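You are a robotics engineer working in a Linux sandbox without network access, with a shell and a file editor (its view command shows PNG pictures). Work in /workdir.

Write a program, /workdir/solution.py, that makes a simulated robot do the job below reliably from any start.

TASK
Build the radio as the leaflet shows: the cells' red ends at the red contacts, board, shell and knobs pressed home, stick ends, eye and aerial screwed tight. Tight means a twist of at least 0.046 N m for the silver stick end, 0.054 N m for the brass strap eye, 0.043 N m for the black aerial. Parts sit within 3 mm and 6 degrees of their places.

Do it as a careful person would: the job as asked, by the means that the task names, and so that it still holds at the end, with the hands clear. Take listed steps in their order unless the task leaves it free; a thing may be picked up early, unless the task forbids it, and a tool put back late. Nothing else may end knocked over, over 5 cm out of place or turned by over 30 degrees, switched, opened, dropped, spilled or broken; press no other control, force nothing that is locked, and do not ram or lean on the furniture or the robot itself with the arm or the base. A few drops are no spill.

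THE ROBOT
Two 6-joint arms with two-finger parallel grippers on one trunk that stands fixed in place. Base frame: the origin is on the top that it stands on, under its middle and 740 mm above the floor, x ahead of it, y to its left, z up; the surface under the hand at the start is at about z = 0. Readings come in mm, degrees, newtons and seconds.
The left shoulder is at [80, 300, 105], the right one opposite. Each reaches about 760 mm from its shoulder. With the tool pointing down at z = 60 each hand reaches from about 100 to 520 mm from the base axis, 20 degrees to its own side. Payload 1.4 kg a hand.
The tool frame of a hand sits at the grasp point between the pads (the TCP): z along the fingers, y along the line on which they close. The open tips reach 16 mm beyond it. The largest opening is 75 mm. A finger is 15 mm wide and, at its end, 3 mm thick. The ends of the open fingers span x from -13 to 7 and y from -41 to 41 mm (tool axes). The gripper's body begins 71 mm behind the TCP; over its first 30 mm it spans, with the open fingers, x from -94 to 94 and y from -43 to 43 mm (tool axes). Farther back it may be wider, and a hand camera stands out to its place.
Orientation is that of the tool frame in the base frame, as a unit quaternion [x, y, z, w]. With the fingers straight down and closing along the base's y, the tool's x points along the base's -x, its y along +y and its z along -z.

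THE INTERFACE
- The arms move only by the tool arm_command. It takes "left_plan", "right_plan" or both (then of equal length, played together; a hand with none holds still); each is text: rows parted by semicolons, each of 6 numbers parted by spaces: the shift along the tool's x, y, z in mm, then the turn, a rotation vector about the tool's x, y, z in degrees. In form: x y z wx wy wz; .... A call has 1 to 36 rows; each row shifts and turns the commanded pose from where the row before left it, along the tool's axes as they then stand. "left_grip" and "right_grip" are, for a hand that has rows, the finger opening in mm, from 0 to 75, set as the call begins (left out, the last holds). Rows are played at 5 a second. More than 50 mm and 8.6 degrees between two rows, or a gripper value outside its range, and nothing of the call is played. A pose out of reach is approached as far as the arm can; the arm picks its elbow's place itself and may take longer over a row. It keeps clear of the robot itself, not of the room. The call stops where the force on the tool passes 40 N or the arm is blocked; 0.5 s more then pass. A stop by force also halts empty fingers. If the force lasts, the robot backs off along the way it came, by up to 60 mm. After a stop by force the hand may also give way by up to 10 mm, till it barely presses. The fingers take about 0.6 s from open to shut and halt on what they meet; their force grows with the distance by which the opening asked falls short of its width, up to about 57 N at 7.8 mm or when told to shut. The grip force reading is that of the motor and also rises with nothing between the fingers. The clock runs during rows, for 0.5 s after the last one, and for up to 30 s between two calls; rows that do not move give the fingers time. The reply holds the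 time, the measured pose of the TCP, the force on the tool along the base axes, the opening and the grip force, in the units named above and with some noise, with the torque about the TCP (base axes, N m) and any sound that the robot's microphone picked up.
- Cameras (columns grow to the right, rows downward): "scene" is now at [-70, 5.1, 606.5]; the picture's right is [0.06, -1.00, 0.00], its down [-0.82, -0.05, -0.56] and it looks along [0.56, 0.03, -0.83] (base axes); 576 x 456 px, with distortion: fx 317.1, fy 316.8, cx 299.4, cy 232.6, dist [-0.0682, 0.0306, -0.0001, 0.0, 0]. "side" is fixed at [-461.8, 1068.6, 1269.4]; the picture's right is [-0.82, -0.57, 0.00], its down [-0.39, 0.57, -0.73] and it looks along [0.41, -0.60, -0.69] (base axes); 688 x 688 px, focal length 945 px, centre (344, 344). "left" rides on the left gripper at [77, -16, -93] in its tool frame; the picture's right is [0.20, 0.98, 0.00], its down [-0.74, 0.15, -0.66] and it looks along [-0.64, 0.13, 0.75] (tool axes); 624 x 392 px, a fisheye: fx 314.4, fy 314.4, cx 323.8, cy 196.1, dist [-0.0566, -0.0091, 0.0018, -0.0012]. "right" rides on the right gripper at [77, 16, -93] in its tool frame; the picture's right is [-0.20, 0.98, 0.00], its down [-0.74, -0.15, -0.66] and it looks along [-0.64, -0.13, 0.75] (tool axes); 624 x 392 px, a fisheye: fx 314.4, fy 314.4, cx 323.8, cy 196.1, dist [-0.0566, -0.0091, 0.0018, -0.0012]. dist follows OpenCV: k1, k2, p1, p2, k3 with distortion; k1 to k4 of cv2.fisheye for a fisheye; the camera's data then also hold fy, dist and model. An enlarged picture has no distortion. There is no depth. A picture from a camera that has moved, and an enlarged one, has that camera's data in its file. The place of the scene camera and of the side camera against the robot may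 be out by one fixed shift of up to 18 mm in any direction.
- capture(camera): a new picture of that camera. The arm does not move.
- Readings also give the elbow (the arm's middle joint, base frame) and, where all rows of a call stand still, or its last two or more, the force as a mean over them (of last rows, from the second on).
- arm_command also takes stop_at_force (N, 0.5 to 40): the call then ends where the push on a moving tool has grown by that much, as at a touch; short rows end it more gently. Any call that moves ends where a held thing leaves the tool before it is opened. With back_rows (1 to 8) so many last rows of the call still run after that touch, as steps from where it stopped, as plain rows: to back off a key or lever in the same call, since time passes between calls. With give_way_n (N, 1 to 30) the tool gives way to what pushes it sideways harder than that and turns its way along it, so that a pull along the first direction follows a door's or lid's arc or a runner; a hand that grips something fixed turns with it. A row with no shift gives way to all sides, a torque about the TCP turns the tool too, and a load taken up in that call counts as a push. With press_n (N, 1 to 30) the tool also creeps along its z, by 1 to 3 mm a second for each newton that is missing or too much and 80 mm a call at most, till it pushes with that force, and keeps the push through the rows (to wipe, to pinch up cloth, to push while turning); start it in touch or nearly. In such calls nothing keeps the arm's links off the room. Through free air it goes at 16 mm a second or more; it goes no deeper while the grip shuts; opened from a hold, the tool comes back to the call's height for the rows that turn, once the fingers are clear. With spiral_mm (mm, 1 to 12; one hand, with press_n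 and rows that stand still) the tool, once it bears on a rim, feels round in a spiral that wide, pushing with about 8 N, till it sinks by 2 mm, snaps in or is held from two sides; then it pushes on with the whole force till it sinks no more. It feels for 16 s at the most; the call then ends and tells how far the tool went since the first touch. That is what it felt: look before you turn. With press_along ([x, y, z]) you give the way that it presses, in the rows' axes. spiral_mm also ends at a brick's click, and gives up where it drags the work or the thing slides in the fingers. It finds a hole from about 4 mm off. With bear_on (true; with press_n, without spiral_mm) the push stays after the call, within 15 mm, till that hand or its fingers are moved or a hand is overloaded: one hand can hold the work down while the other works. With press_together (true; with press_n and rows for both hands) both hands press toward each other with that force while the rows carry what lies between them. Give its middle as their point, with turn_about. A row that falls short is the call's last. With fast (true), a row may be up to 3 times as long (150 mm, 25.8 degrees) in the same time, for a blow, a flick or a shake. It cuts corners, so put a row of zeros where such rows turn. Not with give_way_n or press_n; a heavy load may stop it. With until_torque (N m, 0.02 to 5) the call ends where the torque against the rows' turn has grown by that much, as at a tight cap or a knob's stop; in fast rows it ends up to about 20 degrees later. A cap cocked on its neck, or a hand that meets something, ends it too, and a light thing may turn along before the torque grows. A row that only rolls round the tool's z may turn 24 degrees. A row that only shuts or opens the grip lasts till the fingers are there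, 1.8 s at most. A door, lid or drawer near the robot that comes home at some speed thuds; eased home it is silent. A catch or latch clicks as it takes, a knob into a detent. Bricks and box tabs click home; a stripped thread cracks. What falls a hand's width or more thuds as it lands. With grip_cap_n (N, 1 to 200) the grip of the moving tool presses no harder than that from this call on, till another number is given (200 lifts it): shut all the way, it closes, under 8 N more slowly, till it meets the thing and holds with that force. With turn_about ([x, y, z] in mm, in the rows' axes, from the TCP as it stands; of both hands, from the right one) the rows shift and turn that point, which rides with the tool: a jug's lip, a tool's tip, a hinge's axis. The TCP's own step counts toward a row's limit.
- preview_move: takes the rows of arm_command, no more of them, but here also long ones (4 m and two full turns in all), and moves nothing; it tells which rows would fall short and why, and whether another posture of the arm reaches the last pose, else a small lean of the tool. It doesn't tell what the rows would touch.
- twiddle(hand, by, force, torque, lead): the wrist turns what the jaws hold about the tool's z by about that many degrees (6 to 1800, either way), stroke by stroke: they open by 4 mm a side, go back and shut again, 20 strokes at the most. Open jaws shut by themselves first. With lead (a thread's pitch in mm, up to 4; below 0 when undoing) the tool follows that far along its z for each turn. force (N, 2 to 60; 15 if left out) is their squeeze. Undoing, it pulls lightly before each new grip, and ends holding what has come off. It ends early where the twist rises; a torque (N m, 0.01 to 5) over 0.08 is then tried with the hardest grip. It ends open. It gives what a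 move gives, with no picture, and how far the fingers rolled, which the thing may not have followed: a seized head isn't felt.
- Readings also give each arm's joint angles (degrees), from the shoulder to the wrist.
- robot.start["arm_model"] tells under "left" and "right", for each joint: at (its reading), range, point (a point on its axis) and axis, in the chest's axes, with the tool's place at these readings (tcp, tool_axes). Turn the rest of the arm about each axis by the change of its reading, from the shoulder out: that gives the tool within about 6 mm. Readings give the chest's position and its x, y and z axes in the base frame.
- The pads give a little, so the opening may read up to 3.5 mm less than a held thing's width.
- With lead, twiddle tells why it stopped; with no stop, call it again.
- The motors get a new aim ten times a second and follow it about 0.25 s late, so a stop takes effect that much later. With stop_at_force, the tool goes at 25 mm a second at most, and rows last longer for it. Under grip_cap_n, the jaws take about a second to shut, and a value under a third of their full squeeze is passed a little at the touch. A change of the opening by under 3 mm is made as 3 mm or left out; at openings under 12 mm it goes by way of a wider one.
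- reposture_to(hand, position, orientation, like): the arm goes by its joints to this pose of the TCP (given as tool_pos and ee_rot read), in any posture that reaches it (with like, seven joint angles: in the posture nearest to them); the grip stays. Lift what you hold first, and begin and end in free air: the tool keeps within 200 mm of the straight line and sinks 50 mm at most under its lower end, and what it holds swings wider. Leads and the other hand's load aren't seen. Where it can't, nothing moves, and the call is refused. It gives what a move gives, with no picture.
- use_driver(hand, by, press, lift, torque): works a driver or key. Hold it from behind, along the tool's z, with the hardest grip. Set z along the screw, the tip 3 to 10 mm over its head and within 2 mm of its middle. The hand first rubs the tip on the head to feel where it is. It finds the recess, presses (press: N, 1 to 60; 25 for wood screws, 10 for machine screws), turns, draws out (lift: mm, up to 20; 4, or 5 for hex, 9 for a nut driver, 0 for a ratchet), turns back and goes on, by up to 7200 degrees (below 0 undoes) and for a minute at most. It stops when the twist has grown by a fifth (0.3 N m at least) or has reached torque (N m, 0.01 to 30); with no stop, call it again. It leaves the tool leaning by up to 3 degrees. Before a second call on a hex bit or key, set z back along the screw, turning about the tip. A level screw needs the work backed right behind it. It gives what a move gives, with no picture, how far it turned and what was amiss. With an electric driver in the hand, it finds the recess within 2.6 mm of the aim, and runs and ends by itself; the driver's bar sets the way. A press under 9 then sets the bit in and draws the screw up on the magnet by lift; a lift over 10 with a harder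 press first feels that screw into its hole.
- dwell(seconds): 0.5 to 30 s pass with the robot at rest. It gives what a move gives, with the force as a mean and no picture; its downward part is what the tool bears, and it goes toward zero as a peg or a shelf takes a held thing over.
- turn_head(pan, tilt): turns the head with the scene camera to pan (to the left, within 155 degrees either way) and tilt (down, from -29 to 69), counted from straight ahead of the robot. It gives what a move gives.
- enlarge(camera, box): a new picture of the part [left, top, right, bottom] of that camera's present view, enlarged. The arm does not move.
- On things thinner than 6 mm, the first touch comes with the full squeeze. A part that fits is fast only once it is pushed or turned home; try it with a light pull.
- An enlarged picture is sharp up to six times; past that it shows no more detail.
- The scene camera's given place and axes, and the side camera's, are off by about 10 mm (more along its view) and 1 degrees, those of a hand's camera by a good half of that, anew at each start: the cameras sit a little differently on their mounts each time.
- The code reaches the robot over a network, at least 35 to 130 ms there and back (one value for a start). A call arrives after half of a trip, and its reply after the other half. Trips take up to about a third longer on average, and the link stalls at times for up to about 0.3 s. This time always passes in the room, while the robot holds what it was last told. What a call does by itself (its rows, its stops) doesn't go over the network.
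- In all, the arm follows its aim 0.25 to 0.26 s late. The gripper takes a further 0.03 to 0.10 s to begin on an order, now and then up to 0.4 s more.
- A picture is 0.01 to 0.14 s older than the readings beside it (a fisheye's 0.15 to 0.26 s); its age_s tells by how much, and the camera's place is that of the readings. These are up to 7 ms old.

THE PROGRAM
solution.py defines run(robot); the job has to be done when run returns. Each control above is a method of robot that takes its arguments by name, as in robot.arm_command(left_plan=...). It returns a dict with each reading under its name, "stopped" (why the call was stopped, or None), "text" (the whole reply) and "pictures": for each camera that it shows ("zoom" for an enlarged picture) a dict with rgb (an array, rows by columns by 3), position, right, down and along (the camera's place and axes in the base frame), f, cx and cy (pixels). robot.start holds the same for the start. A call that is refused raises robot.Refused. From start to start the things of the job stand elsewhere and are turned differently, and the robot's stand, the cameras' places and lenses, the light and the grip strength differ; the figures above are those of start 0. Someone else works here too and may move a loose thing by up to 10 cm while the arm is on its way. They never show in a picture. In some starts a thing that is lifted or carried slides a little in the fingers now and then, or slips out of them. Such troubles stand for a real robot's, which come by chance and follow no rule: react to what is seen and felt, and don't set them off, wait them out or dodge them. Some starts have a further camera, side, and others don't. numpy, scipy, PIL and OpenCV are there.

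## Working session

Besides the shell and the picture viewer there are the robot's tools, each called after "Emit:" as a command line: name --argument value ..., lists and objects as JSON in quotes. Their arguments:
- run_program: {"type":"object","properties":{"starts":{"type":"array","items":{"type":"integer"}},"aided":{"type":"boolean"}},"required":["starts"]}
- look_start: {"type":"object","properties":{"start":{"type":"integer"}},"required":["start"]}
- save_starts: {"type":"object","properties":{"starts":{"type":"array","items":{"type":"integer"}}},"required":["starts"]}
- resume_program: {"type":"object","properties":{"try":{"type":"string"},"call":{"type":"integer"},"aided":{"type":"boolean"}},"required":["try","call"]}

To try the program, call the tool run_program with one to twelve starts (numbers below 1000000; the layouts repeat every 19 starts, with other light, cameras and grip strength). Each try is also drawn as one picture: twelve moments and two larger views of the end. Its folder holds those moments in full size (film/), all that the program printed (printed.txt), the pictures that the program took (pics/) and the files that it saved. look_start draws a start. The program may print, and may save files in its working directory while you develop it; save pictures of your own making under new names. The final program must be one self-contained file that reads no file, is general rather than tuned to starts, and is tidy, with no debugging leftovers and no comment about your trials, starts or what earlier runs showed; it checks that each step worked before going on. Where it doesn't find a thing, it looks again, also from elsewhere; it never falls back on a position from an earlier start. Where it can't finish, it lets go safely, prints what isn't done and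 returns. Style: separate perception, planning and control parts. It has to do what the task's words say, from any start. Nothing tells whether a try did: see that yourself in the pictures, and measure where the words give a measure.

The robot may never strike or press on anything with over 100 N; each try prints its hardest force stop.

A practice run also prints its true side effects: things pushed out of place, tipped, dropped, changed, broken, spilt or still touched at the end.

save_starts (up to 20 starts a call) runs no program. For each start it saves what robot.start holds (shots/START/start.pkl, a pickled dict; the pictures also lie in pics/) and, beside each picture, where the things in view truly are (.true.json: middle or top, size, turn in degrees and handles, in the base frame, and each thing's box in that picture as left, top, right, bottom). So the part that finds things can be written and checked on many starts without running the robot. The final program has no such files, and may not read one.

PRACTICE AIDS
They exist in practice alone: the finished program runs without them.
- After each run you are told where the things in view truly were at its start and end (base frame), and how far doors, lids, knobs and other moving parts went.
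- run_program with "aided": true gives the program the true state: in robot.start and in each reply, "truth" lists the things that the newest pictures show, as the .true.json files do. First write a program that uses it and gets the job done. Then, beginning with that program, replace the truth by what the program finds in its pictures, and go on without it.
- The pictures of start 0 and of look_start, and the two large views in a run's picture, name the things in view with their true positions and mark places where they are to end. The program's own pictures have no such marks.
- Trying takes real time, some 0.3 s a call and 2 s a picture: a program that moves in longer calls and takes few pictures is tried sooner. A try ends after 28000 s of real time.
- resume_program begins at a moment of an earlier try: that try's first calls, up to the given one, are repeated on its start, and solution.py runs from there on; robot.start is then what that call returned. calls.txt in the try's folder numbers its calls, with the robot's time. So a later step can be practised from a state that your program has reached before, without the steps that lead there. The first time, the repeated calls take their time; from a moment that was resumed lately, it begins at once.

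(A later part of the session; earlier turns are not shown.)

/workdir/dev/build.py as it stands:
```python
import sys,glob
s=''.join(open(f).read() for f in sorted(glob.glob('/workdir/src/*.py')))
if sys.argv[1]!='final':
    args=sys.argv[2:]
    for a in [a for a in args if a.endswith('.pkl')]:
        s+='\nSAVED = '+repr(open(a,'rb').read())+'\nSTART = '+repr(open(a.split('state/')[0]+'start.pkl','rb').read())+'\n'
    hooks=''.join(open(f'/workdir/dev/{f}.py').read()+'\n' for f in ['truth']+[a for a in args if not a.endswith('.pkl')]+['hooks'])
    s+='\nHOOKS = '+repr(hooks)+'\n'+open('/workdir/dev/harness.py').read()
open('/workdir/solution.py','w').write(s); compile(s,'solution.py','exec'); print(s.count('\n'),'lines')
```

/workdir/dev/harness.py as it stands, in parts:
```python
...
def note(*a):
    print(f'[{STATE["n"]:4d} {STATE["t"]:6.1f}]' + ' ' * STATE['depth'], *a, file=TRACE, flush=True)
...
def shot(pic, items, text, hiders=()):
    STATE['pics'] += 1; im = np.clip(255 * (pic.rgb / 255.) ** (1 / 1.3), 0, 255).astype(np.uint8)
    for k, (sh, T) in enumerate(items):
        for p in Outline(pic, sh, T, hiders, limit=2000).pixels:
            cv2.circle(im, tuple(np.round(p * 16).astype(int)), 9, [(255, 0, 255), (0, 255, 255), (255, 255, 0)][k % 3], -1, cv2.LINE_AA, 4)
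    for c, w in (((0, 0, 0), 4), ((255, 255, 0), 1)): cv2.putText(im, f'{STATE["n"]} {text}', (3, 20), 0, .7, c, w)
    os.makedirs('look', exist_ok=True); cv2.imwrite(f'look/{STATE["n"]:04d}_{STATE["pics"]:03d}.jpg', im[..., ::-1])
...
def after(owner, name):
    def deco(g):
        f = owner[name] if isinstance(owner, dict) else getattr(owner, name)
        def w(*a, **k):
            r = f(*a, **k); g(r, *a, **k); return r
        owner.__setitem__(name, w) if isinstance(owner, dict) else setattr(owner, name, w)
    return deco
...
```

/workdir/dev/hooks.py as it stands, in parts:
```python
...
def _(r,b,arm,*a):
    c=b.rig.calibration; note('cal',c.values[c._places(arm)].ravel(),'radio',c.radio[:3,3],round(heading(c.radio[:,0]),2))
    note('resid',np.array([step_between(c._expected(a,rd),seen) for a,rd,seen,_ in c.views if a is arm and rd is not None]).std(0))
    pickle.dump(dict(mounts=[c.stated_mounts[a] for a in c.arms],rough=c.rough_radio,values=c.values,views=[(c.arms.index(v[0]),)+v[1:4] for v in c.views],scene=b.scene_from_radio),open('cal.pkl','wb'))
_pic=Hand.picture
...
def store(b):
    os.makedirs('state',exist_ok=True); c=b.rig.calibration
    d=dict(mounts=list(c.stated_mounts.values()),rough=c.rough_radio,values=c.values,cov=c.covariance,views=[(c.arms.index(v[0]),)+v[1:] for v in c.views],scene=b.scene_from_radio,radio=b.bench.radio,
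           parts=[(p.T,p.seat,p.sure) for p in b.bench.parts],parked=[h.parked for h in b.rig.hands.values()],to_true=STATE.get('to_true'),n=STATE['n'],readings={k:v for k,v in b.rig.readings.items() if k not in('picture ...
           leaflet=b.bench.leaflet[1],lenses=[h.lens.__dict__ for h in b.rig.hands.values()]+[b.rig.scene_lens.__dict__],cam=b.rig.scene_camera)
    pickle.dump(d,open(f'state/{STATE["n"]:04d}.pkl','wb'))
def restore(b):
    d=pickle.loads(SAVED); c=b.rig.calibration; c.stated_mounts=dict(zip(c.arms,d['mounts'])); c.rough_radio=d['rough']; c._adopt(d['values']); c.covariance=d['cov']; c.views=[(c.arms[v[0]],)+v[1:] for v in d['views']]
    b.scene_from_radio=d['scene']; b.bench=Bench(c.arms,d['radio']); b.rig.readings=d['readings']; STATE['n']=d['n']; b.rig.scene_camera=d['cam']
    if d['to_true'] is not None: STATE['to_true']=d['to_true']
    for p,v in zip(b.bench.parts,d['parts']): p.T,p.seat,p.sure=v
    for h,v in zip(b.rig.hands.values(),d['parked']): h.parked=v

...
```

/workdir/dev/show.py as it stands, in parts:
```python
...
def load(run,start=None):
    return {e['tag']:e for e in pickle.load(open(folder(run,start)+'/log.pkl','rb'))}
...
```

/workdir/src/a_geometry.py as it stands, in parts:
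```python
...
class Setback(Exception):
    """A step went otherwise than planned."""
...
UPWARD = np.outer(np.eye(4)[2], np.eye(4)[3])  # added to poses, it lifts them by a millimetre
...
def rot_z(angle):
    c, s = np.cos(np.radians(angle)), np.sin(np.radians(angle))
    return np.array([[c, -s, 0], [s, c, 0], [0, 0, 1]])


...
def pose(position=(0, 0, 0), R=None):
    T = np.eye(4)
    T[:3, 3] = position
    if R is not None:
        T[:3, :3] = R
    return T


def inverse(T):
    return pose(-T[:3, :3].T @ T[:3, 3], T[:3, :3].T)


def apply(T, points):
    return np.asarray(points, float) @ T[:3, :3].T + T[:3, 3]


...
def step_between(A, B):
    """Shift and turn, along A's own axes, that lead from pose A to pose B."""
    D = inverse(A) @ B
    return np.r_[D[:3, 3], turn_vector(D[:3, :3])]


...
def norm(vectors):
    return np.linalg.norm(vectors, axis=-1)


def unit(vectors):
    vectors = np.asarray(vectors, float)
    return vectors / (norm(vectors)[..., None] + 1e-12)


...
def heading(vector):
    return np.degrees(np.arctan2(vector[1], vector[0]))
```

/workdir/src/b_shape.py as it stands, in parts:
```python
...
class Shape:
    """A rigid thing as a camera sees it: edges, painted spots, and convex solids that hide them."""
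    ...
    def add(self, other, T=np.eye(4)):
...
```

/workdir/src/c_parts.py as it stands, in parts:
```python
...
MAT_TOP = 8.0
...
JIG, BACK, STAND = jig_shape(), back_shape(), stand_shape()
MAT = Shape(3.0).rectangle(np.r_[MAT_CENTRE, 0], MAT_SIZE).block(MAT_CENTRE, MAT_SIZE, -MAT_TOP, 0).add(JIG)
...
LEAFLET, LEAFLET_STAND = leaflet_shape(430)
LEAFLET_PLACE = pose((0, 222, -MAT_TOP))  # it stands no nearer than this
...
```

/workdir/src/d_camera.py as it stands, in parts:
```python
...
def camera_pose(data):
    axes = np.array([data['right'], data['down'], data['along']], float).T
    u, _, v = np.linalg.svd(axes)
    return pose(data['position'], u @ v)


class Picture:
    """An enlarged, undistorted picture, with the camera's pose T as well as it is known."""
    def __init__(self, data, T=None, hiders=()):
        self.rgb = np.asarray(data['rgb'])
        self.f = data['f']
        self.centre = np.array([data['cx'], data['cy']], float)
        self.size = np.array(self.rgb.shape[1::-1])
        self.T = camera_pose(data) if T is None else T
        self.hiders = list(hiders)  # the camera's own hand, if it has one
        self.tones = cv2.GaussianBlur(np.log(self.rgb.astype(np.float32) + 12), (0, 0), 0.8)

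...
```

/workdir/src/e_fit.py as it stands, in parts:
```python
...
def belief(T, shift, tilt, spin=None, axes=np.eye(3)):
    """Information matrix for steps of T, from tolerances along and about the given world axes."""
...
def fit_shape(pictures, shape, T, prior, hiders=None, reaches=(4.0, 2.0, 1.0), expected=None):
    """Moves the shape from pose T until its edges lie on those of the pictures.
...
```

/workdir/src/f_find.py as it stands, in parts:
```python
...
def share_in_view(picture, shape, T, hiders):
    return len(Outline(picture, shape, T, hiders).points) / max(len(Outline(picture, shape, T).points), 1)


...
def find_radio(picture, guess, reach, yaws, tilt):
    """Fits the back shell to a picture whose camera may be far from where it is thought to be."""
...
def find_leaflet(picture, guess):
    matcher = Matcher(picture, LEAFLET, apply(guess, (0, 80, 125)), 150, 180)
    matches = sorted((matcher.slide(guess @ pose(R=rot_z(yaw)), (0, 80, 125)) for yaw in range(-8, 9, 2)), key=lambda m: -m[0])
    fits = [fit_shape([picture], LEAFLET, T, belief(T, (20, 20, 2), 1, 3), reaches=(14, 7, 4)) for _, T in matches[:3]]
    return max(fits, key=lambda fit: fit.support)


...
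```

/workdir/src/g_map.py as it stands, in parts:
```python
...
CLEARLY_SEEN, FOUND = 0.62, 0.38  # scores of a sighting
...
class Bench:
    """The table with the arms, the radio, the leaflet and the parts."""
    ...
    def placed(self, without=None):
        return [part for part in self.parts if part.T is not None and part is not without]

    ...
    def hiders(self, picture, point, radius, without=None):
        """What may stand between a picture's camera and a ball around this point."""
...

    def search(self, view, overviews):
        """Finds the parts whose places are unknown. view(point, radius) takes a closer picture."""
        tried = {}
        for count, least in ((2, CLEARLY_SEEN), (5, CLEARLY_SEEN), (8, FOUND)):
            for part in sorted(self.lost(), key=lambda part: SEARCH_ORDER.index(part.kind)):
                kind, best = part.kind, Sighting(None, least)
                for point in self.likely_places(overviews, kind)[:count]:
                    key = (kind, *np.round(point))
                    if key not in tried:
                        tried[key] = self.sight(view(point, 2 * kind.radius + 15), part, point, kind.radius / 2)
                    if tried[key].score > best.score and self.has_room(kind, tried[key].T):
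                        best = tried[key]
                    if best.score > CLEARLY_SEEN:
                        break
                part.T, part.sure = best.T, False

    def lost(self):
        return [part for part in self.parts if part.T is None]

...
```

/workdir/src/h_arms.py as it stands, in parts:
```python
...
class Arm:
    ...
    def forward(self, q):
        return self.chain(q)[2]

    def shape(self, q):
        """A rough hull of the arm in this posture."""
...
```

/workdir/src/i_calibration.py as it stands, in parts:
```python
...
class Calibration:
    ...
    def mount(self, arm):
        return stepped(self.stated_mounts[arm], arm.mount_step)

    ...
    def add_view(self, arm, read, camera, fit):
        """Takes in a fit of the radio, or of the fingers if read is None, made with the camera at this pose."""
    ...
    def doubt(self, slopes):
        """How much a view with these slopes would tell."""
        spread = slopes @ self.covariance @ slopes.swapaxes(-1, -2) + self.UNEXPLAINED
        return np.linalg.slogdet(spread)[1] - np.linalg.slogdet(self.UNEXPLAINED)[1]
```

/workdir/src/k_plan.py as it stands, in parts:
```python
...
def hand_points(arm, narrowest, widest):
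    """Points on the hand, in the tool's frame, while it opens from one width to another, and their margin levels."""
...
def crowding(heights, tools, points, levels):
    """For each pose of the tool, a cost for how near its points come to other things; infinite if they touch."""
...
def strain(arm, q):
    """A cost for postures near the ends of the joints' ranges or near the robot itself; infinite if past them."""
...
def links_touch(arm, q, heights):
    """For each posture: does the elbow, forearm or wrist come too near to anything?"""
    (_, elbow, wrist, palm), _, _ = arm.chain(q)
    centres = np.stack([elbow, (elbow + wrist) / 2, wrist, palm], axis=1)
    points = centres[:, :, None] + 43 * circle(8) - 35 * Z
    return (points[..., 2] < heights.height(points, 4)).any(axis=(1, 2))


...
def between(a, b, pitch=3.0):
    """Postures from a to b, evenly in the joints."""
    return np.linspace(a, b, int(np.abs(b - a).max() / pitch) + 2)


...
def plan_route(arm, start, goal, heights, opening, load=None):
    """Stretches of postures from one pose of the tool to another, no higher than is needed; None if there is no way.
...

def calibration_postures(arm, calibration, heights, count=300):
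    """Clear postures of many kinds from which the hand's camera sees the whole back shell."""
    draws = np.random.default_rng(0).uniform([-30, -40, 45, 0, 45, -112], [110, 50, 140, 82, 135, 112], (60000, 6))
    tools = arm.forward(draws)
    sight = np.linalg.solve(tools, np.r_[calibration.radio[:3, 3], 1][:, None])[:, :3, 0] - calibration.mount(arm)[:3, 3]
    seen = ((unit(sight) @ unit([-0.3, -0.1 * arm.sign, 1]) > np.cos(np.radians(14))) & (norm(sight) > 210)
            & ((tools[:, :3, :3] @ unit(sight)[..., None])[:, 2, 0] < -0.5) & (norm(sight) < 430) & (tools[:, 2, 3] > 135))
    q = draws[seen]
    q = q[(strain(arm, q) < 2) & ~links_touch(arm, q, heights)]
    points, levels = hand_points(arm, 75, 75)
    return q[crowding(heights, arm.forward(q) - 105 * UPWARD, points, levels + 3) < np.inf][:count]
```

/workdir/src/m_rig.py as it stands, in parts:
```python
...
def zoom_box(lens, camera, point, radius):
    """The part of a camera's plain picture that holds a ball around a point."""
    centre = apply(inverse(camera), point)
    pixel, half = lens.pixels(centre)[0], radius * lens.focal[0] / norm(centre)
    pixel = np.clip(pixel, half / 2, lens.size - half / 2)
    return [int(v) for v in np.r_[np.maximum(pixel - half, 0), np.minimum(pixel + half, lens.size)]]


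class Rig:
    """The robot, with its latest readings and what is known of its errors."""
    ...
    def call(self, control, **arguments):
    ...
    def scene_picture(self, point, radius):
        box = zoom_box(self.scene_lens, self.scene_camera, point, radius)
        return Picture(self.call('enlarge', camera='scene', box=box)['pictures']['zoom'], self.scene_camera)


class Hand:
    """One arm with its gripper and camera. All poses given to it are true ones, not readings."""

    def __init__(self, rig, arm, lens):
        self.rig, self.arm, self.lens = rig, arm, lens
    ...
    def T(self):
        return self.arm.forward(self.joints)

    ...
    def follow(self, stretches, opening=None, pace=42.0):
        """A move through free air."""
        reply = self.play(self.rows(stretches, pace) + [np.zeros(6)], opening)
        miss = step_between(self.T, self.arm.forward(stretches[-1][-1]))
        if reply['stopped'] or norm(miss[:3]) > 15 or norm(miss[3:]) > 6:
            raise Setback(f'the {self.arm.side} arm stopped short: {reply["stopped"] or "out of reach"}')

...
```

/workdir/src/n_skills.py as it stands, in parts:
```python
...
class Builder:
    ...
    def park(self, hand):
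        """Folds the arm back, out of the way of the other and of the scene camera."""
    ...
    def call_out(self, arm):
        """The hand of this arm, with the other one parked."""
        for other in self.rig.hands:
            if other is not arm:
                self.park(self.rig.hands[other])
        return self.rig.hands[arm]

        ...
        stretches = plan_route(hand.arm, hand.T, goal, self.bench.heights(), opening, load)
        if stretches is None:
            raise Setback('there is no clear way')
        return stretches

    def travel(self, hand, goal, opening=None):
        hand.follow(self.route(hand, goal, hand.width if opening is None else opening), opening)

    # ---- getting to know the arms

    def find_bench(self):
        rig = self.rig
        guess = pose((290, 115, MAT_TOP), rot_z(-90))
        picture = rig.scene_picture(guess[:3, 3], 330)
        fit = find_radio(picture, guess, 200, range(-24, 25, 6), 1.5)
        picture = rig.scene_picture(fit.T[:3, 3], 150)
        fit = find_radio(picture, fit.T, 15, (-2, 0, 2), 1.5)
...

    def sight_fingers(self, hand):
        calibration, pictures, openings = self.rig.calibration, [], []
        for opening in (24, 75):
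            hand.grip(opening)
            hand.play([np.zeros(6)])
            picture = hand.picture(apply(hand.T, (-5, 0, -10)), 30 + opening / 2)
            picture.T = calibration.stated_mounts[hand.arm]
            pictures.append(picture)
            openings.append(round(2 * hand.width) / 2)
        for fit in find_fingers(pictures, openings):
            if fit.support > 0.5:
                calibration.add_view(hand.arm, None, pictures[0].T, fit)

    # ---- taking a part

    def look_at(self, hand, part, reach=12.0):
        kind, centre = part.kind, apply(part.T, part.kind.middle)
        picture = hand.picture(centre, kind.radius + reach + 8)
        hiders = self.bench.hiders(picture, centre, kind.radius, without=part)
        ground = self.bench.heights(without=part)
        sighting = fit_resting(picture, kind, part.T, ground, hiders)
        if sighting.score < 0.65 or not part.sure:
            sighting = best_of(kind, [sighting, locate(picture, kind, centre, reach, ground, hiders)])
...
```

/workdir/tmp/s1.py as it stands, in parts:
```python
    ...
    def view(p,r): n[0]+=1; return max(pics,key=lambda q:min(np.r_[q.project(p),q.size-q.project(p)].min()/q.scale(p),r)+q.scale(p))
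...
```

View /workdir/start0/pics/000_scene.png

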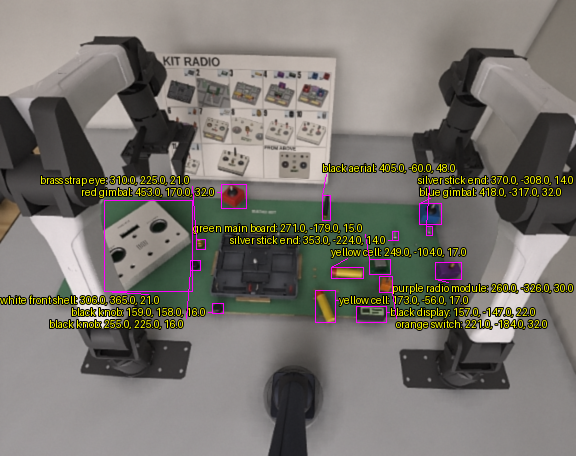

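```bash
cd /workdir; ls runs; ls runs/019 2>/dev/null | head; ls runs/019/* | head -30; python - <<'E'
import json,glob
for s in (0,5,17):
    f=sorted(glob.glob(f'/workdir/shots/{s}/pics/*scene.true.json'))[0]
    d=json.load(open(f)); d=d if isinstance(d,list) else d.get('things',d)
    for t in d: print(s,{k:v for k,v in t.items() if k not in ('box',)})
E
```

```text
002_start4
003_start4
004_start4
005_start4
006_start4
007_start9
008_start9
009_start22
009_start24
009_start25
009_start30
009_start31
009_start33
009_start36
009_start45
010_start4
011_start11
011_start4
012_start11
012_start13
012_start4
012_start5
013_start0
013_start11
014_start0
014_start11
015_start0
016_start0
017_start0
018_start17
018_start2
018_start8
019_start19
019_start21
019_start23
019_start27
019_start28
019_start32
019_start39
019_start55
020_start21
020_start23
020_start39
0 {'name': 'yellow cell', 'centre': [173.0, -56.0, 17.0], 'size': [65.0, 18.0, 18.0], 'yaw': 21.0, 'tilt': 9, 'foot_top_z': [6.0, 27.0]}
0 {'name': 'yellow cell', 'centre': [249.0, -104.0, 17.0], 'size': [65.0, 18.0, 18.0], 'yaw': 87.0, 'tilt': 36, 'foot_top_z': [4.0, 29.0]}
0 {'name': 'black display', 'centre': [157.0, -147.0, 22.0], 'size': [54.0, 20.0, 28.0], 'yaw': -92.0, 'tilt': 0, 'foot_top_z': [8.0, 36.0]}
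0 {'name': 'purple radio module', 'centre': [260.0, -326.0, 30.0], 'size': [44.0, 26.0, 43.0], 'yaw': -84.0, 'tilt': 0, 'foot_top_z': [8.0, 51.0]}
0 {'name': 'red gimbal', 'centre': [453.0, 170.0, 32.0], 'size': [42.0, 42.0, 47.0], 'yaw': 61.0, 'tilt': 0, 'foot_top_z': [8.0, 55.0]}
0 {'name': 'orange switch', 'centre': [159.0, -356.0, 8.0], 'size': [16.0, 20.0, 48.0], 'yaw': -31.0, 'tilt': 90, 'foot_top_z': [0.0, 16.0]}
0 {'name': 'blue gimbal', 'centre': [418.0, -317.0, 32.0], 'size': [42.0, 42.0, 47.0], 'yaw': 173.0, 'tilt': 0, 'foot_top_z': [8.0, 55.0]}
0 {'name': 'orange switch', 'centre': [221.0, -184.0, 32.0], 'size': [16.0, 20.0, 48.0], 'yaw': -15.0, 'tilt': 0, 'foot_top_z': [8.0, 56.0]}
0 {'name': 'green main board', 'centre': [271.0, -179.0, 15.0], 'size': [42.0, 32.0, 14.0], 'yaw': 95.0, 'tilt': 0, 'foot_top_z': [8.0, 22.0]}
0 {'name': 'white front shell', 'centre': [306.0, 365.0, 21.0], 'size': [180.0, 156.0, 25.0], 'yaw': 139.0, 'tilt': 0, 'foot_top_z': [8.0, 33.0]}
0 {'name': 'silver stick end', 'centre': [353.0, -224.0, 14.0], 'size': [12.0, 12.0, 20.0], 'yaw': -101.0, 'tilt': 90, 'foot_top_z': [7.0, 21.0]}
0 {'name': 'black knob', 'centre': [159.0, 158.0, 16.0], 'size': [17.0, 17.0, 16.0], 'yaw': 176.0, 'tilt': 0, 'foot_top_z': [8.0, 24.0]}
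0 {'name': 'silver stick end', 'centre': [370.0, -308.0, 14.0], 'size': [12.0, 12.0, 20.0], 'yaw': -109.0, 'tilt': 90, 'foot_top_z': [7.0, 21.0]}
0 {'name': 'black knob', 'centre': [255.0, 225.0, 16.0], 'size': [17.0, 17.0, 16.0], 'yaw': -90.0, 'tilt': 0, 'foot_top_z': [8.0, 24.0]}
0 {'name': 'brass strap eye', 'centre': [310.0, 225.0, 21.0], 'size': [17.0, 16.0, 25.0], 'yaw': -90.0, 'tilt': 0, 'foot_top_z': [8.0, 33.0]}
0 {'name': 'black aerial', 'centre': [405.0, -60.0, 48.0], 'size': [14.0, 14.0, 79.0], 'yaw': -90.0, 'tilt': 0, 'foot_top_z': [8.0, 87.0]}
5 {'name': 'yellow cell', 'centre': [160.0, -69.0, 17.0], 'size': [65.0, 18.0, 18.0], 'yaw': 168.0, 'tilt': 9, 'foot_top_z': [6.0, 28.0]}
5 {'name': 'yellow cell', 'centre': [250.0, -60.0, 17.0], 'size': [65.0, 18.0, 18.0], 'yaw': -90.0, 'tilt': 2, 'foot_top_z': [8.0, 26.0]}
5 {'name': 'black display', 'centre': [397.0, -189.0, 22.0], 'size': [54.0, 20.0, 28.0], 'yaw': 94.0, 'tilt': 0, 'foot_top_z': [8.0, 36.0]}
5 {'name': 'purple radio module', 'centre': [305.0, -300.0, 30.0], 'size': [44.0, 26.0, 43.0], 'yaw': 18.0, 'tilt': 0, 'foot_top_z': [8.0, 51.0]}
5 {'name': 'red gimbal', 'centre': [438.0, 116.0, 32.0], 'size': [42.0, 42.0, 47.0], 'yaw': -29.0, 'tilt': 0, 'foot_top_z': [8.0, 55.0]}
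5 {'name': 'orange switch', 'centre': [208.0, -316.0, 32.0], 'size': [16.0, 20.0, 48.0], 'yaw': -3.0, 'tilt': 0, 'foot_top_z': [8.0, 56.0]}
5 {'name': 'blue gimbal', 'centre': [139.0, -232.0, 29.0], 'size': [42.0, 42.0, 47.0], 'yaw': 141.0, 'tilt': 11, 'foot_top_z': [0.0, 58.0]}
5 {'name': 'orange switch', 'centre': [326.0, -149.0, 32.0], 'size': [16.0, 20.0, 48.0], 'yaw': 54.0, 'tilt': 0, 'foot_top_z': [8.0, 56.0]}
5 {'name': 'green main board', 'centre': [260.0, -186.0, 15.0], 'size': [42.0, 32.0, 14.0], 'yaw': 119.0, 'tilt': 0, 'foot_top_z': [8.0, 22.0]}
5 {'name': 'white front shell', 'centre': [301.0, 451.0, 21.0], 'size': [180.0, 156.0, 25.0], 'yaw': 29.0, 'tilt': 0, 'foot_top_z': [8.0, 33.0]}
5 {'name': 'silver stick end', 'centre': [343.0, -229.0, 14.0], 'size': [12.0, 12.0, 20.0], 'yaw': 122.0, 'tilt': 90, 'foot_top_z': [7.0, 21.0]}
5 {'name': 'black knob', 'centre': [143.0, 235.0, 8.0], 'size': [17.0, 17.0, 16.0], 'yaw': -88.0, 'tilt': 90, 'foot_top_z': [-2.0, 18.0]}
5 {'name': 'silver stick end', 'centre': [375.0, -257.0, 14.0], 'size': [12.0, 12.0, 20.0], 'yaw': -81.0, 'tilt': 90, 'foot_top_z': [7.0, 21.0]}
5 {'name': 'black knob', 'centre': [255.0, 225.0, 16.0], 'size': [17.0, 17.0, 16.0], 'yaw': -90.0, 'tilt': 0, 'foot_top_z': [8.0, 24.0]}
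5 {'name': 'brass strap eye', 'centre': [357.0, 273.0, 16.0], 'size': [17.0, 16.0, 25.0], 'yaw': -127.0, 'tilt': 90, 'foot_top_z': [4.0, 27.0]}
5 {'name': 'black aerial', 'centre': [405.0, -60.0, 48.0], 'size': [14.0, 14.0, 79.0], 'yaw': -90.0, 'tilt': 0, 'foot_top_z': [8.0, 87.0]}
17 {'name': 'yellow cell', 'centre': [226.0, 0.0, 17.0], 'size': [65.0, 18.0, 18.0], 'yaw': -166.0, 'tilt': 7, 'foot_top_z': [7.0, 27.0]}
17 {'name': 'yellow cell', 'centre': [300.0, -10.0, 17.0], 'size': [65.0, 18.0, 18.0], 'yaw': -90.0, 'tilt': 2, 'foot_top_z': [8.0, 26.0]}
17 {'name': 'black display', 'centre': [215.0, -261.0, 22.0], 'size': [54.0, 20.0, 28.0], 'yaw': 100.0, 'tilt': 0, 'foot_top_z': [8.0, 36.0]}
17 {'name': 'purple radio module', 'centre': [444.0, -138.0, 30.0], 'size': [44.0, 26.0, 43.0], 'yaw': 91.0, 'tilt': 0, 'foot_top_z': [8.0, 51.0]}
17 {'name': 'red gimbal', 'centre': [475.0, 114.0, 32.0], 'size': [42.0, 42.0, 47.0], 'yaw': 86.0, 'tilt': 0, 'foot_top_z': [8.0, 55.0]}
17 {'name': 'orange switch', 'centre': [391.0, -252.0, 32.0], 'size': [16.0, 20.0, 48.0], 'yaw': -4.0, 'tilt': 0, 'foot_top_z': [8.0, 56.0]}
17 {'name': 'blue gimbal', 'centre': [463.0, -202.0, 32.0], 'size': [42.0, 42.0, 47.0], 'yaw': -28.0, 'tilt': 0, 'foot_top_z': [8.0, 55.0]}
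17 {'name': 'orange switch', 'centre': [213.0, -145.0, 32.0], 'size': [16.0, 20.0, 48.0], 'yaw': -99.0, 'tilt': 0, 'foot_top_z': [8.0, 56.0]}
17 {'name': 'green main board', 'centre': [310.0, -110.0, 15.0], 'size': [42.0, 32.0, 14.0], 'yaw': -90.0, 'tilt': 0, 'foot_top_z': [8.0, 22.0]}
17 {'name': 'white front shell', 'centre': [298.0, 432.0, 21.0], 'size': [180.0, 156.0, 25.0], 'yaw': -125.0, 'tilt': 0, 'foot_top_z': [8.0, 33.0]}
17 {'name': 'silver stick end', 'centre': [352.0, -140.0, 14.0], 'size': [12.0, 12.0, 20.0], 'yaw': -164.0, 'tilt': 90, 'foot_top_z': [8.0, 20.0]}
17 {'name': 'black knob', 'centre': [245.0, 265.0, 16.0], 'size': [17.0, 17.0, 16.0], 'yaw': 19.0, 'tilt': 0, 'foot_top_z': [8.0, 24.0]}
17 {'name': 'silver stick end', 'centre': [406.0, -294.0, 10.0], 'size': [12.0, 12.0, 20.0], 'yaw': -102.0, 'tilt': 180, 'foot_top_z': [0.0, 20.0]}
17 {'name': 'black knob', 'centre': [288.0, 270.0, 16.0], 'size': [17.0, 17.0, 16.0], 'yaw': 58.0, 'tilt': 0, 'foot_top_z': [8.0, 24.0]}
17 {'name': 'brass strap eye', 'centre': [360.0, 275.0, 21.0], 'size': [17.0, 16.0, 25.0], 'yaw': -90.0, 'tilt': 0, 'foot_top_z': [8.0, 33.0]}
17 {'name': 'black aerial', 'centre': [455.0, -10.0, 48.0], 'size': [14.0, 14.0, 79.0], 'yaw': -90.0, 'tilt': 0, 'foot_top_z': [8.0, 87.0]}ls: cannot access 'runs/019/*': No such file or directory
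```

```bash
cd /workdir; export PYTHONPATH=$PYTHONPATH:/workdir/dev OMP_NUM_THREADS=1 OPENBLAS_NUM_THREADS=1; cat > tmp/j1.py <<'E'
import pickle,numpy as np
np.set_printoptions(precision=2,suppress=True,linewidth=220)
for run in ('020_start21','020_start39'):
    L=pickle.load(open(f'/workdir/runs/{run}/log.pkl','rb'))
    q0=L[0][1].copy(); 
    for j in (0,1,2,3,4):
        r=[l for l in L if l[0]==f'step{j}']; c=np.array([l[1][j] for l in r]); q=np.array([l[2][j] for l in r])
        print(run,j,'lag',(c-q)[::2])
    for j in (1,3,4,0):
        idx=[i for i,l in enumerate(L) if l[0]==f'jump{j}']
        print('jump',j,[f'{L[i][1][j]-L[i-1][1][j]:.2f}>{L[i+1][2][j]-L[i-1][2][j]:.2f}' for i in idx])
        print('   cross',np.array([np.abs(np.delete(L[i+1][2]-L[i-1][2],j)).max() for i in idx]))
    for t in ('dither1','dither2','ramp1','ramp4','ramp12'):
        r=np.array([l[1]-l[2] for l in L if l[0]==t]); print(t,r.mean(0),r.std(0))
E
python tmp/j1.py
```

```text
Traceback (most recent call last):
  File "/workdir/tmp/j1.py", line 4, in <module>
    L=pickle.load(open(f'/workdir/runs/{run}/log.pkl','rb'))
                  ~~~~^^^^^^^^^^^^^^^^^^^^^^^^^^^^^^^^^^^^^
FileNotFoundError: [Errno 2] No such file or directory: '/workdir/runs/020_start21/log.pkl'
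```

```bash
cd /workdir; for r in runs/020*; do echo $r; ls $r; cat $r/printed.txt | tail -5; done; sed -n 1,12p dev/show.py; ls -t tmp | head -20
```

```text
runs/020_start21
calls.txt
film
film.png
pics
printed.txt
solution.py
start.pkl
trace.txt
  File "solution.py", line 1707, in call
    raise Setback(f'{control} was refused: {refusal}') from refusal
<run_path>.Setback: arm_command was refused: row 2 steps farther than a row can; nothing moved

real 209 cpu 2
runs/020_start23
calls.txt
film
film.png
pics
printed.txt
solution.py
start.pkl
trace.txt
  File "solution.py", line 1707, in call
    raise Setback(f'{control} was refused: {refusal}') from refusal
<run_path>.Setback: arm_command was refused: row 2 steps farther than a row can; nothing moved

real 203 cpu 2
runs/020_start39
calls.txt
film
film.png
pics
printed.txt
solution.py
start.pkl
trace.txt
  File "solution.py", line 1707, in call
    raise Setback(f'{control} was refused: {refusal}') from refusal
<run_path>.Setback: arm_command was refused: row 2 steps farther than a row can; nothing moved

real 205 cpu 2
import pickle,cv2,numpy as np,sys,glob
def folder(run,start=None): return glob.glob(f'/workdir/runs/{int(run):03d}_start{"*" if start is None else start}')[0]
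def load(run,start=None):
    return {e['tag']:e for e in pickle.load(open(folder(run,start)+'/log.pkl','rb'))}
def tile(ims,cols,out='/workdir/tmp/a.png',size=None,gain=1.0):
    ims=[np.clip(255*(i/255.)**(1/gain),0,255).astype(np.uint8) for i in ims]
    if size: ims=[cv2.resize(i,None,fx=size/max(i.shape[:2]),fy=size/max(i.shape[:2]),interpolation=cv2.INTER_AREA) for i in ims]
    H=max(i.shape[0] for i in ims); W=max(i.shape[1] for i in ims); rows=-(-len(ims)//cols)
    o=np.zeros((rows*H,cols*W,3),np.uint8)
    for k,i in enumerate(ims): o[k//cols*H:k//cols*H+i.shape[0],k%cols*W:k%cols*W+i.shape[1]]=i
    cv2.imwrite(out,o[...,::-1])
j1.py
a.png
s1.py
leaf.pkl
s4.py
wide36.pkl
wide25.pkl
wide31.pkl
wide30.pkl
s3.py
s2.py
w4.py
w3.py
w2.py
w1.py
c5.py
c4.py
c3.py
c2.py
c1.py
```

```bash
cd /workdir; export PYTHONPATH=$PYTHONPATH:/workdir/dev OMP_NUM_THREADS=1 OPENBLAS_NUM_THREADS=1; sed -n 3,5p runs/020_start21/trace.txt | cut -c1-200; cat > tmp/j1.py <<'E'
import re,numpy as np
np.set_printoptions(precision=2,suppress=True,linewidth=230)
for run in ('020_start21','020_start39'):
    P=np.array([[float(v) for v in re.search(r'\[([-\d. ]+)\] F',l).group(1).split()] for l in open(f'/workdir/runs/{run}/trace.txt') if ' F [' in l])
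    P=P[1:]; k=1
    for j in range(5):
        S=P[k:k+52]-P[k-1]; u=S[15]/np.linalg.norm(S[15]); print(run,j,u,(S@u)[::1].round(1).tolist()); k+=52
    for j in (1,3,4,0):
        print('jump',j,[(P[k+2*i+1]-P[k+2*i-1]).round(1).tolist() for i in range(8)]); k+=16
E
python tmp/j1.py
```

```text
[   3    4.8]  . l arm_com 1  [332.3 199.6 110.1] F [0.8, -0.6, 0.7] w 75.0 0.1  
[   4    5.5]  . l arm_com 1  [332.3 199.6 110. ] F [0.7, 0.2, 1.0] w 75.0 0.1  
[   5    6.3]  . l arm_com 1  [331.5 199.  109.6] F [-0.1, 0.4, -0.1] w 75.0 0.1  
020_start21 0 [-0.3  -0.94  0.12] [0.0, -0.0, 0.7, 0.8, 1.7, 1.8, 1.8, 1.9, 1.8, 1.8, 1.8, 1.9, 2.8, 3.3, 3.3, 3.3, 3.3, 3.3, 3.3, 3.3, 2.8, 2.8, 1.8, 2.3, 1.9, 2.0, 2.0, 1.0, 1.3, 0.8, 0.5, 0.5, -0.1, -0.3, -0.3, -0.3, -0.8, -0.8, -1.8, -1.8, -1.8, -1.9, -1.9, -1.9, -1.9, -1.9, -1.4, -1.4, -1.4, -1.0, -1.0, -0.7]
020_start21 1 [-0.1  -0.09 -0.99] [0.1, 0.0, 0.6, 1.4, 1.4, 1.4, 1.8, 2.1, 2.1, 3.6, 3.4, 4.8, 5.0, 5.0, 5.3, 5.9, 6.0, 5.7, 4.5, 4.6, 4.1, 4.1, 4.1, 3.4, 3.3, 2.9, 2.4, 2.4, 2.3, 2.2, 1.4, 1.4, -0.3, -0.3, -0.6, -1.3, -2.2, -2.1, -2.2, -2.2, -2.3, -3.7, -4.0, -3.7, -3.6, -3.4, -3.4, -3.1, -2.8, -0.7, -0.7, -0.7]
020_start21 2 [-0.67  0.26 -0.7 ] [0.8, 0.8, 1.5, 2.5, 2.9, 2.9, 2.9, 4.2, 4.2, 5.3, 5.5, 5.5, 5.5, 6.9, 6.9, 6.9, 7.0, 7.0, 6.2, 6.2, 4.8, 4.3, 4.1, 4.1, 4.1, 3.5, 3.5, 2.0, 2.2, 1.4, 1.4, 1.2, 0.1, 0.0, -1.2, -1.3, -2.1, -2.1, -2.1, -2.1, -3.6, -3.5, -3.5, -3.5, -1.5, -1.5, -0.8, -0.8, -0.4, -0.5, 0.4, 0.8]
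020_start21 3 [-0.8   0.49  0.35] [0.0, 0.0, 0.8, 0.7, 1.8, 1.7, 1.7, 3.0, 3.0, 3.0, 3.0, 4.1, 4.3, 4.3, 4.2, 4.9, 4.7, 4.7, 4.7, 4.2, 3.9, 3.9, 3.8, 3.1, 2.7, 2.0, 2.0, 1.4, 1.4, 1.4, 0.6, 0.6, 0.5, 0.5, -0.2, -0.8, -0.7, -0.7, -1.8, -2.2, -2.2, -3.6, -3.5, -3.5, -3.2, -2.3, -2.1, -1.9, -1.9, -0.3, -0.4, -0.5]
020_start21 4 [ 0.12  0.98 -0.18] [0.6, 0.6, 0.6, 1.3, 1.5, 1.4, 1.4, 1.9, 1.7, 1.7, 1.7, 2.6, 2.6, 2.6, 3.1, 3.4, 3.4, 3.4, 3.3, 3.3, 3.3, 2.7, 2.8, 2.4, 2.3, 2.3, 2.3, 1.7, 2.1, 2.1, 1.2, 1.2, 1.2, 0.7, 0.3, 0.4, 0.4, -0.5, -0.5, -0.9, -0.8, -0.8, -0.9, -0.5, -0.5, -0.3, -0.3, -0.3, -0.3, 0.7, 0.5, 0.5]
jump 1 [[0.5, -0.5, -2.4], [-0.3, 0.5, -0.6], [0.4, 0.1, 2.9], [0.3, 0.0, 0.9], [-0.2, -0.3, 0.9], [0.2, -0.4, -2.5], [-0.1, 0.1, -0.2], [-0.5, 0.4, -1.1]]
jump 3 [[-1.9, 1.2, -0.3], [-1.1, 0.2, 0.2], [2.7, -0.7, -0.5], [1.3, -0.9, 0.0], [0.6, 0.0, -0.6], [-2.7, 0.8, 0.8], [-0.1, 0.0, 0.0], [-0.9, 0.7, -0.2]]
jump 4 [[0.3, 1.1, 0.8], [0.1, 0.6, -0.1], [-0.5, -1.2, 0.0], [-0.1, -0.5, 0.0], [-0.3, -0.5, 0.1], [0.8, 1.2, -0.1], [0.0, 0.0, 0.1], [-0.3, 0.6, -0.3]]
jump 0 [[0.0, 0.0, -0.1], [-0.6, -0.8, 0.0], [0.4, 0.9, -0.1], [0.7, 0.8, 0.6], [0.5, 1.2, -0.1], [-1.1, -1.9, -0.1], [0.0, 0.0, 0.0], [-0.1, -0.1, 0.0]]
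020_start39 0 [ 0.09 -0.98  0.19] [0.0, 0.0, -0.0, 0.1, -0.2, -0.2, 0.5, 0.5, 0.9, 0.9, 1.3, 1.3, 1.3, 1.3, 1.4, 2.1, 2.2, 2.1, 2.1, 1.7, 1.6, 1.6, 1.6, 0.9, 0.9, 0.9, 0.4, 0.4, -0.0, -0.0, -0.9, -0.8, -0.8, -0.8, -1.5, -1.4, -1.5, -1.5, -2.5, -2.5, -2.5, -2.6, -2.6, -2.6, -2.5, -2.5, -2.5, -2.0, -2.0, -2.0, -1.8, -1.8]
020_start39 1 [-0.07 -0.07 -1.  ] [0.0, 0.2, 0.6, 1.1, 1.7, 1.7, 2.0, 2.0, 3.1, 3.6, 3.6, 4.7, 4.7, 5.0, 5.0, 5.8, 5.8, 5.8, 4.9, 4.9, 5.1, 4.6, 4.6, 4.1, 3.5, 3.4, 3.3, 1.8, 1.8, 1.8, 1.3, 0.9, 0.6, 0.5, 0.4, -1.4, -1.3, -1.3, -1.8, -2.5, -2.5, -2.5, -2.6, -2.6, -2.6, -2.0, -2.0, -2.0, -1.6, -1.1, -1.1, -0.6]
020_start39 2 [-0.52  0.31 -0.79] [0.3, 0.3, 1.2, 1.7, 1.7, 1.7, 2.4, 2.6, 4.2, 4.2, 4.7, 5.0, 5.0, 6.7, 6.7, 6.7, 6.7, 6.7, 5.4, 5.4, 4.3, 4.4, 3.6, 3.6, 2.7, 2.7, 1.3, 1.5, 1.5, 0.1, 0.1, 0.2, 0.1, -0.5, -0.5, -2.1, -1.7, -1.9, -3.0, -2.9, -3.1, -3.2, -3.3, -3.3, -3.2, -3.2, -1.9, -1.9, -1.9, -0.9, -0.9, -0.9]
020_start39 3 [-0.94  0.29  0.18] [0.8, 1.1, 1.6, 1.5, 2.0, 2.0, 2.2, 2.2, 3.1, 3.9, 3.9, 3.9, 3.9, 4.1, 4.1, 4.9, 4.8, 4.8, 4.9, 4.6, 4.6, 4.5, 3.6, 3.6, 3.4, 3.2, 2.7, 1.8, 1.8, 1.8, 1.7, 0.6, 0.6, -0.4, -0.4, -0.5, -1.7, -1.3, -1.3, -1.4, -1.5, -1.7, -1.6, -1.6, -0.9, -0.9, -0.8, -0.8, -1.0, -1.0, 0.0, 0.0]
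020_start39 4 [ 0.14  0.96 -0.25] [0.0, -0.1, -0.1, -0.1, -0.1, 1.1, 1.1, 1.1, 1.0, 1.6, 1.6, 2.5, 2.8, 2.8, 2.8, 2.8, 2.8, 2.8, 2.8, 2.1, 2.1, 2.1, 2.0, 1.5, 1.5, 1.5, 1.3, 1.4, 1.4, 1.4, 0.6, 0.5, 0.5, 0.6, 0.1, 0.1, 0.1, -0.4, -0.4, -1.1, -1.1, -1.9, -1.6, -1.6, -1.6, -1.4, -1.4, -0.8, -0.8, -0.8, -0.3, -0.3]
jump 1 [[-0.7, 0.1, -1.6], [0.2, 0.1, -2.1], [0.2, -0.2, 3.0], [-0.1, -0.1, 1.0], [0.2, -0.2, 1.0], [-0.1, 0.8, -3.1], [-0.2, 0.1, -0.4], [-0.3, 0.1, -0.3]]
jump 3 [[-0.9, 0.2, 0.1], [-1.9, 0.6, -0.6], [2.0, -0.8, -0.3], [1.3, 0.0, 0.5], [0.7, -0.7, 0.0], [-2.1, 1.1, 0.0], [-0.5, 0.2, -0.2], [-0.3, 0.2, 0.2]]
jump 4 [[0.3, 1.1, 0.3], [-0.2, 1.4, -0.4], [-0.3, -1.8, 0.3], [0.0, -0.8, 0.0], [-0.3, -0.5, 0.0], [0.1, 2.1, -0.4], [0.0, 0.0, 0.0], [-0.1, 0.0, 0.0]]
jump 0 [[-0.2, -0.5, 0.2], [0.1, -1.1, 0.1], [0.5, 1.9, 0.0], [0.5, 0.9, 0.1], [0.1, 0.0, 0.0], [-0.9, -1.5, -0.1], [0.0, 0.0, 0.1], [0.1, -0.3, 0.1]]
```

```bash
cd /workdir; cp -r src tmp/src_1330; python - <<'E'
import re
def sub(f,a,b,n=1):
    s=open(f).read(); assert s.count(a)>=1,(f,a); open(f,'w').write(s.replace(a,b) if n==0 else s.replace(a,b,n))
# rig
sub('src/m_rig.py','''        box = zoom_box(self.scene_lens, self.scene_camera, point, radius)
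        return Picture(self.call('enlarge', camera='scene', box=box)['pictures']['zoom'], self.scene_camera)
''','''        box = zoom_box(self.scene_lens, self.scene_camera, point, radius)
        arms = [(arm.shape(hand.joints), np.eye(4), 0.0) for arm, hand in self.hands.items()]
        return Picture(self.call('enlarge', camera='scene', box=box)['pictures']['zoom'], self.scene_camera, arms)

    def turn_head(self, pan, tilt):
        self.call('turn_head', pan=pan, tilt=tilt)
        self.scene_camera = camera_pose(self.call('capture', camera='scene')['pictures']['scene'])
''')
sub('src/d_camera.py',"# the camera's own hand, if it has one","# the parts of the robot that are in view")
# viewing postures
s=open('src/k_plan.py').read(); i=s.index('def calibration_postures')
s=s[:i]+'''def viewing_postures(arm, mount, point, distances, heights, count=300):
    """Clear postures of many kinds from which the hand's camera sees a point, from within these distances."""
    draws = np.random.default_rng(0).uniform([-40, -40, 45, 0, 45, -112], [120, 50, 140, 82, 135, 112], (60000, 6))
    tools = arm.forward(draws)
    sight = np.linalg.solve(tools, np.r_[point, 1][:, None])[:, :3, 0] - mount[:3, 3]
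    seen = ((unit(sight) @ unit([-0.3, -0.1 * arm.sign, 1]) > np.cos(np.radians(14))) & (norm(sight) > distances[0])
            & ((tools[:, :3, :3] @ unit(sight)[..., None])[:, 2, 0] < -0.5) & (norm(sight) < distances[1])
            & (tools[:, 2, 3] > 135))
    q = draws[seen]
    q = q[(strain(arm, q) < 2) & ~links_touch(arm, q, heights)]
    points, levels = hand_points(arm, 75, 75)
    return q[crowding(heights, arm.forward(q) - 105 * UPWARD, points, levels + 3) < np.inf][:count]
'''
open('src/k_plan.py','w').write(s)
s=open('src/n_skills.py').read()
i=s.index('    # ---- getting to know the arms'); j=s.index('    def sight_fingers')
s=s[:i]+'''    # ---- getting to know the bench and the arms

    def overviews(self, radio):
        """Pictures of all the table around the radio, from the scene camera."""
        points = apply(radio, [(x, y, 0) for x in (-440, -220, 0, 220, 440) for y in (-60, 160)])
        return [self.rig.scene_picture(point, 150) for point in points]

    def find_back_shell(self):
        rig = self.rig
        for head in (None, (15, 55), (-15, 55), (0, 45)):
            if head:
                rig.turn_head(*head)
            eye, along = rig.scene_camera[:3, 3], rig.scene_camera[:3, 2]
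            guess = pose(eye + along * (MAT_TOP - eye[2]) / along[2], rot_z(-90))
            fit = find_radio(rig.scene_picture(guess[:3, 3], 380), guess, 240, range(-24, 25, 6), 1.5)
            fit = find_radio(rig.scene_picture(fit.T[:3, 3], 150), fit.T, 15, (-2, 0, 2), 1.5)
            if fit.support > 0.5:
                return fit.T
        raise Setback('the back shell is not in sight')

    def find_bench(self):
        """Finds the back shell, the mat and the leaflet, and sets the scene camera's pose right by them."""
        rig, seen = self.rig, self.find_back_shell()
        radio = rig.calibration.rough_radio = pose(np.r_[seen[:2, 3], MAT_TOP], rot_z(heading(seen[:, 0])))
        rig.scene_camera = radio @ inverse(seen) @ rig.scene_camera
        pictures = self.overviews(radio)
        fit = fit_shape(pictures, Shape(3.0).add(MAT).add(BACK), radio, belief(radio, 5, 1),
                        [picture.hiders for picture in pictures], (8, 4, 2))
        rig.scene_camera = radio @ inverse(fit.T) @ rig.scene_camera
        self.bench = Bench(list(rig.hands), radio)
        guess = radio @ LEAFLET_PLACE @ pose(20 * Y)
        fit = find_leaflet(rig.scene_picture(apply(guess, (0, 80, 125)), 420), guess)
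        if fit.support > 0.3:
            self.bench.leaflet = LEAFLET_STAND, fit.T

    def calibrate(self, arm, views=7):
        """Learns the errors of an arm by looking at the back shell from several postures."""
        hand, calibration, heights = self.call_out(arm), self.rig.calibration, self.bench.heights()
        postures = viewing_postures(arm, calibration.mount(arm), calibration.radio[:3, 3], (210, 430), heights)
        slopes = calibration.slopes(arm, postures)
        hand.follow([between(hand.joints, np.array([10, -5, 95, 62, 90, 0.0]))])
        self.sight_fingers(hand)
        good = 0
        for _ in range(min(3 * views, len(postures))):
            worth = calibration.doubt(slopes) - np.abs(postures - hand.joints).max(axis=1) / 150
            k = worth.argmax()
            stretches = plan_route(arm, hand.T, arm.forward(postures[k]), heights, 75)
            postures, slopes = np.delete(postures, k, 0), np.delete(slopes, k, 0)
            if stretches is None:
                continue
            hand.follow(stretches)
            picture = hand.picture(calibration.radio[:3, 3], 135 if good else 170)
            fit = find_radio(picture, calibration.radio, 45 if good < 3 else 15, (-5, -2.5, 0, 2.5, 5), 3 if good < 3 else 1)
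            if fit.support > 0.55:
                calibration.add_view(arm, picture.read, picture.T, fit)
                good += 1
            if good == views:
                change = calibration.radio @ inverse(self.bench.radio)
                self.rig.scene_camera = change @ self.rig.scene_camera
                self.bench.radio, self.bench.leaflet = calibration.radio, (self.bench.leaflet[0], change @ self.bench.leaflet[1])
                return
        raise Setback(f'the {arm.side} hand cannot make out the back shell')

'''+s[j:]
s=s.replace('''    # ---- taking a part
''','''    # ---- finding the parts

    def survey(self):
        """Makes sure of the loose parts with the scene camera, and looks for those whose places are unknown."""
        for hand in self.rig.hands.values():
            self.park(hand)
        self.bench.confirm(self.rig.scene_picture)
        if self.bench.lost():
            self.bench.search(self.rig.scene_picture, self.overviews(self.bench.radio))

    # ---- taking a part
''')
open('src/n_skills.py','w').write(s)
sub('src/g_map.py','''    def search(self, view''','''    def confirm(self, view):
        """Forgets the places of those loose parts that are no longer seen there. view(point, radius) takes a picture."""
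        for part in [part for part in self.placed() if part.seat is None]:
            kind, centre = part.kind, apply(part.T, part.kind.middle)
            picture = view(centre, 2 * kind.radius + 15)
            if share_in_view(picture, kind.shape, part.T, self.hiders(picture, centre, kind.radius, part)) > 0.5:
                sighting = self.sight(picture, part, centre, kind.radius / 2)
                if sighting.score < FOUND:
                    part.T = None
                elif norm(apply(sighting.T, kind.middle) - centre) > 5:
                    part.T, part.sure = sighting.T, False

    def search(self, view''')
sub('dev/hooks.py',"scene=b.scene_from_radio),open('cal.pkl'","),open('cal.pkl'")
s=open('dev/hooks.py').read()
s=s.replace("scene=b.scene_from_radio,","").replace("b.scene_from_radio=d['scene']; ","")
s=s.replace("    for h,v in zip(b.rig.hands.values(),d['parked'])","    b.bench.leaflet=(LEAFLET_STAND,d['leaflet'])\n    for h,v in zip(b.rig.hands.values(),d['parked'])")
open('dev/hooks.py','w').write(s)
open('dev/x6.py','w').write('''_sp=Rig.scene_picture; PICS=[]
def _s(r,point,radius):
    p=_sp(r,point,radius); PICS.append(dict(jpg=cv2.imencode('.jpg',p.rgb,[1,97])[1],f=p.f,centre=p.centre,T=p.T,point=point,radius=radius,q=[h.joints for h in r.hands.values()])); return p
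Rig.scene_picture=_s
@after(G,'find_leaflet')
def _(r,pic,guess): note('leaflet',round(r.support,2),step_between(guess,r.T)); shot(pic,[(LEAFLET,r.T)],f'leaflet {r.support:.2f}')
def dev_run(robot):
    b=Builder(robot)
    for hand in b.rig.hands.values(): b.park(hand)
    b.find_bench()
    for arm in b.rig.hands: b.calibrate(arm)
    n=len(PICS); t=time.process_time(); b.survey(); store(b)
    print('survey',len(PICS)-n,round(time.process_time()-t),'lost',[p.kind.name for p in b.bench.lost()])
    for p in b.bench.placed(): b.rig.scene_picture(apply(p.T,p.kind.middle),2*p.kind.radius+15)
    pickle.dump(dict(pics=PICS,n=n),open('log.pkl','wb'))
''')
E
export PYTHONPATH=$PYTHONPATH:/workdir/dev; python dev/build.py dev x6
```

```text
2485 lines
```

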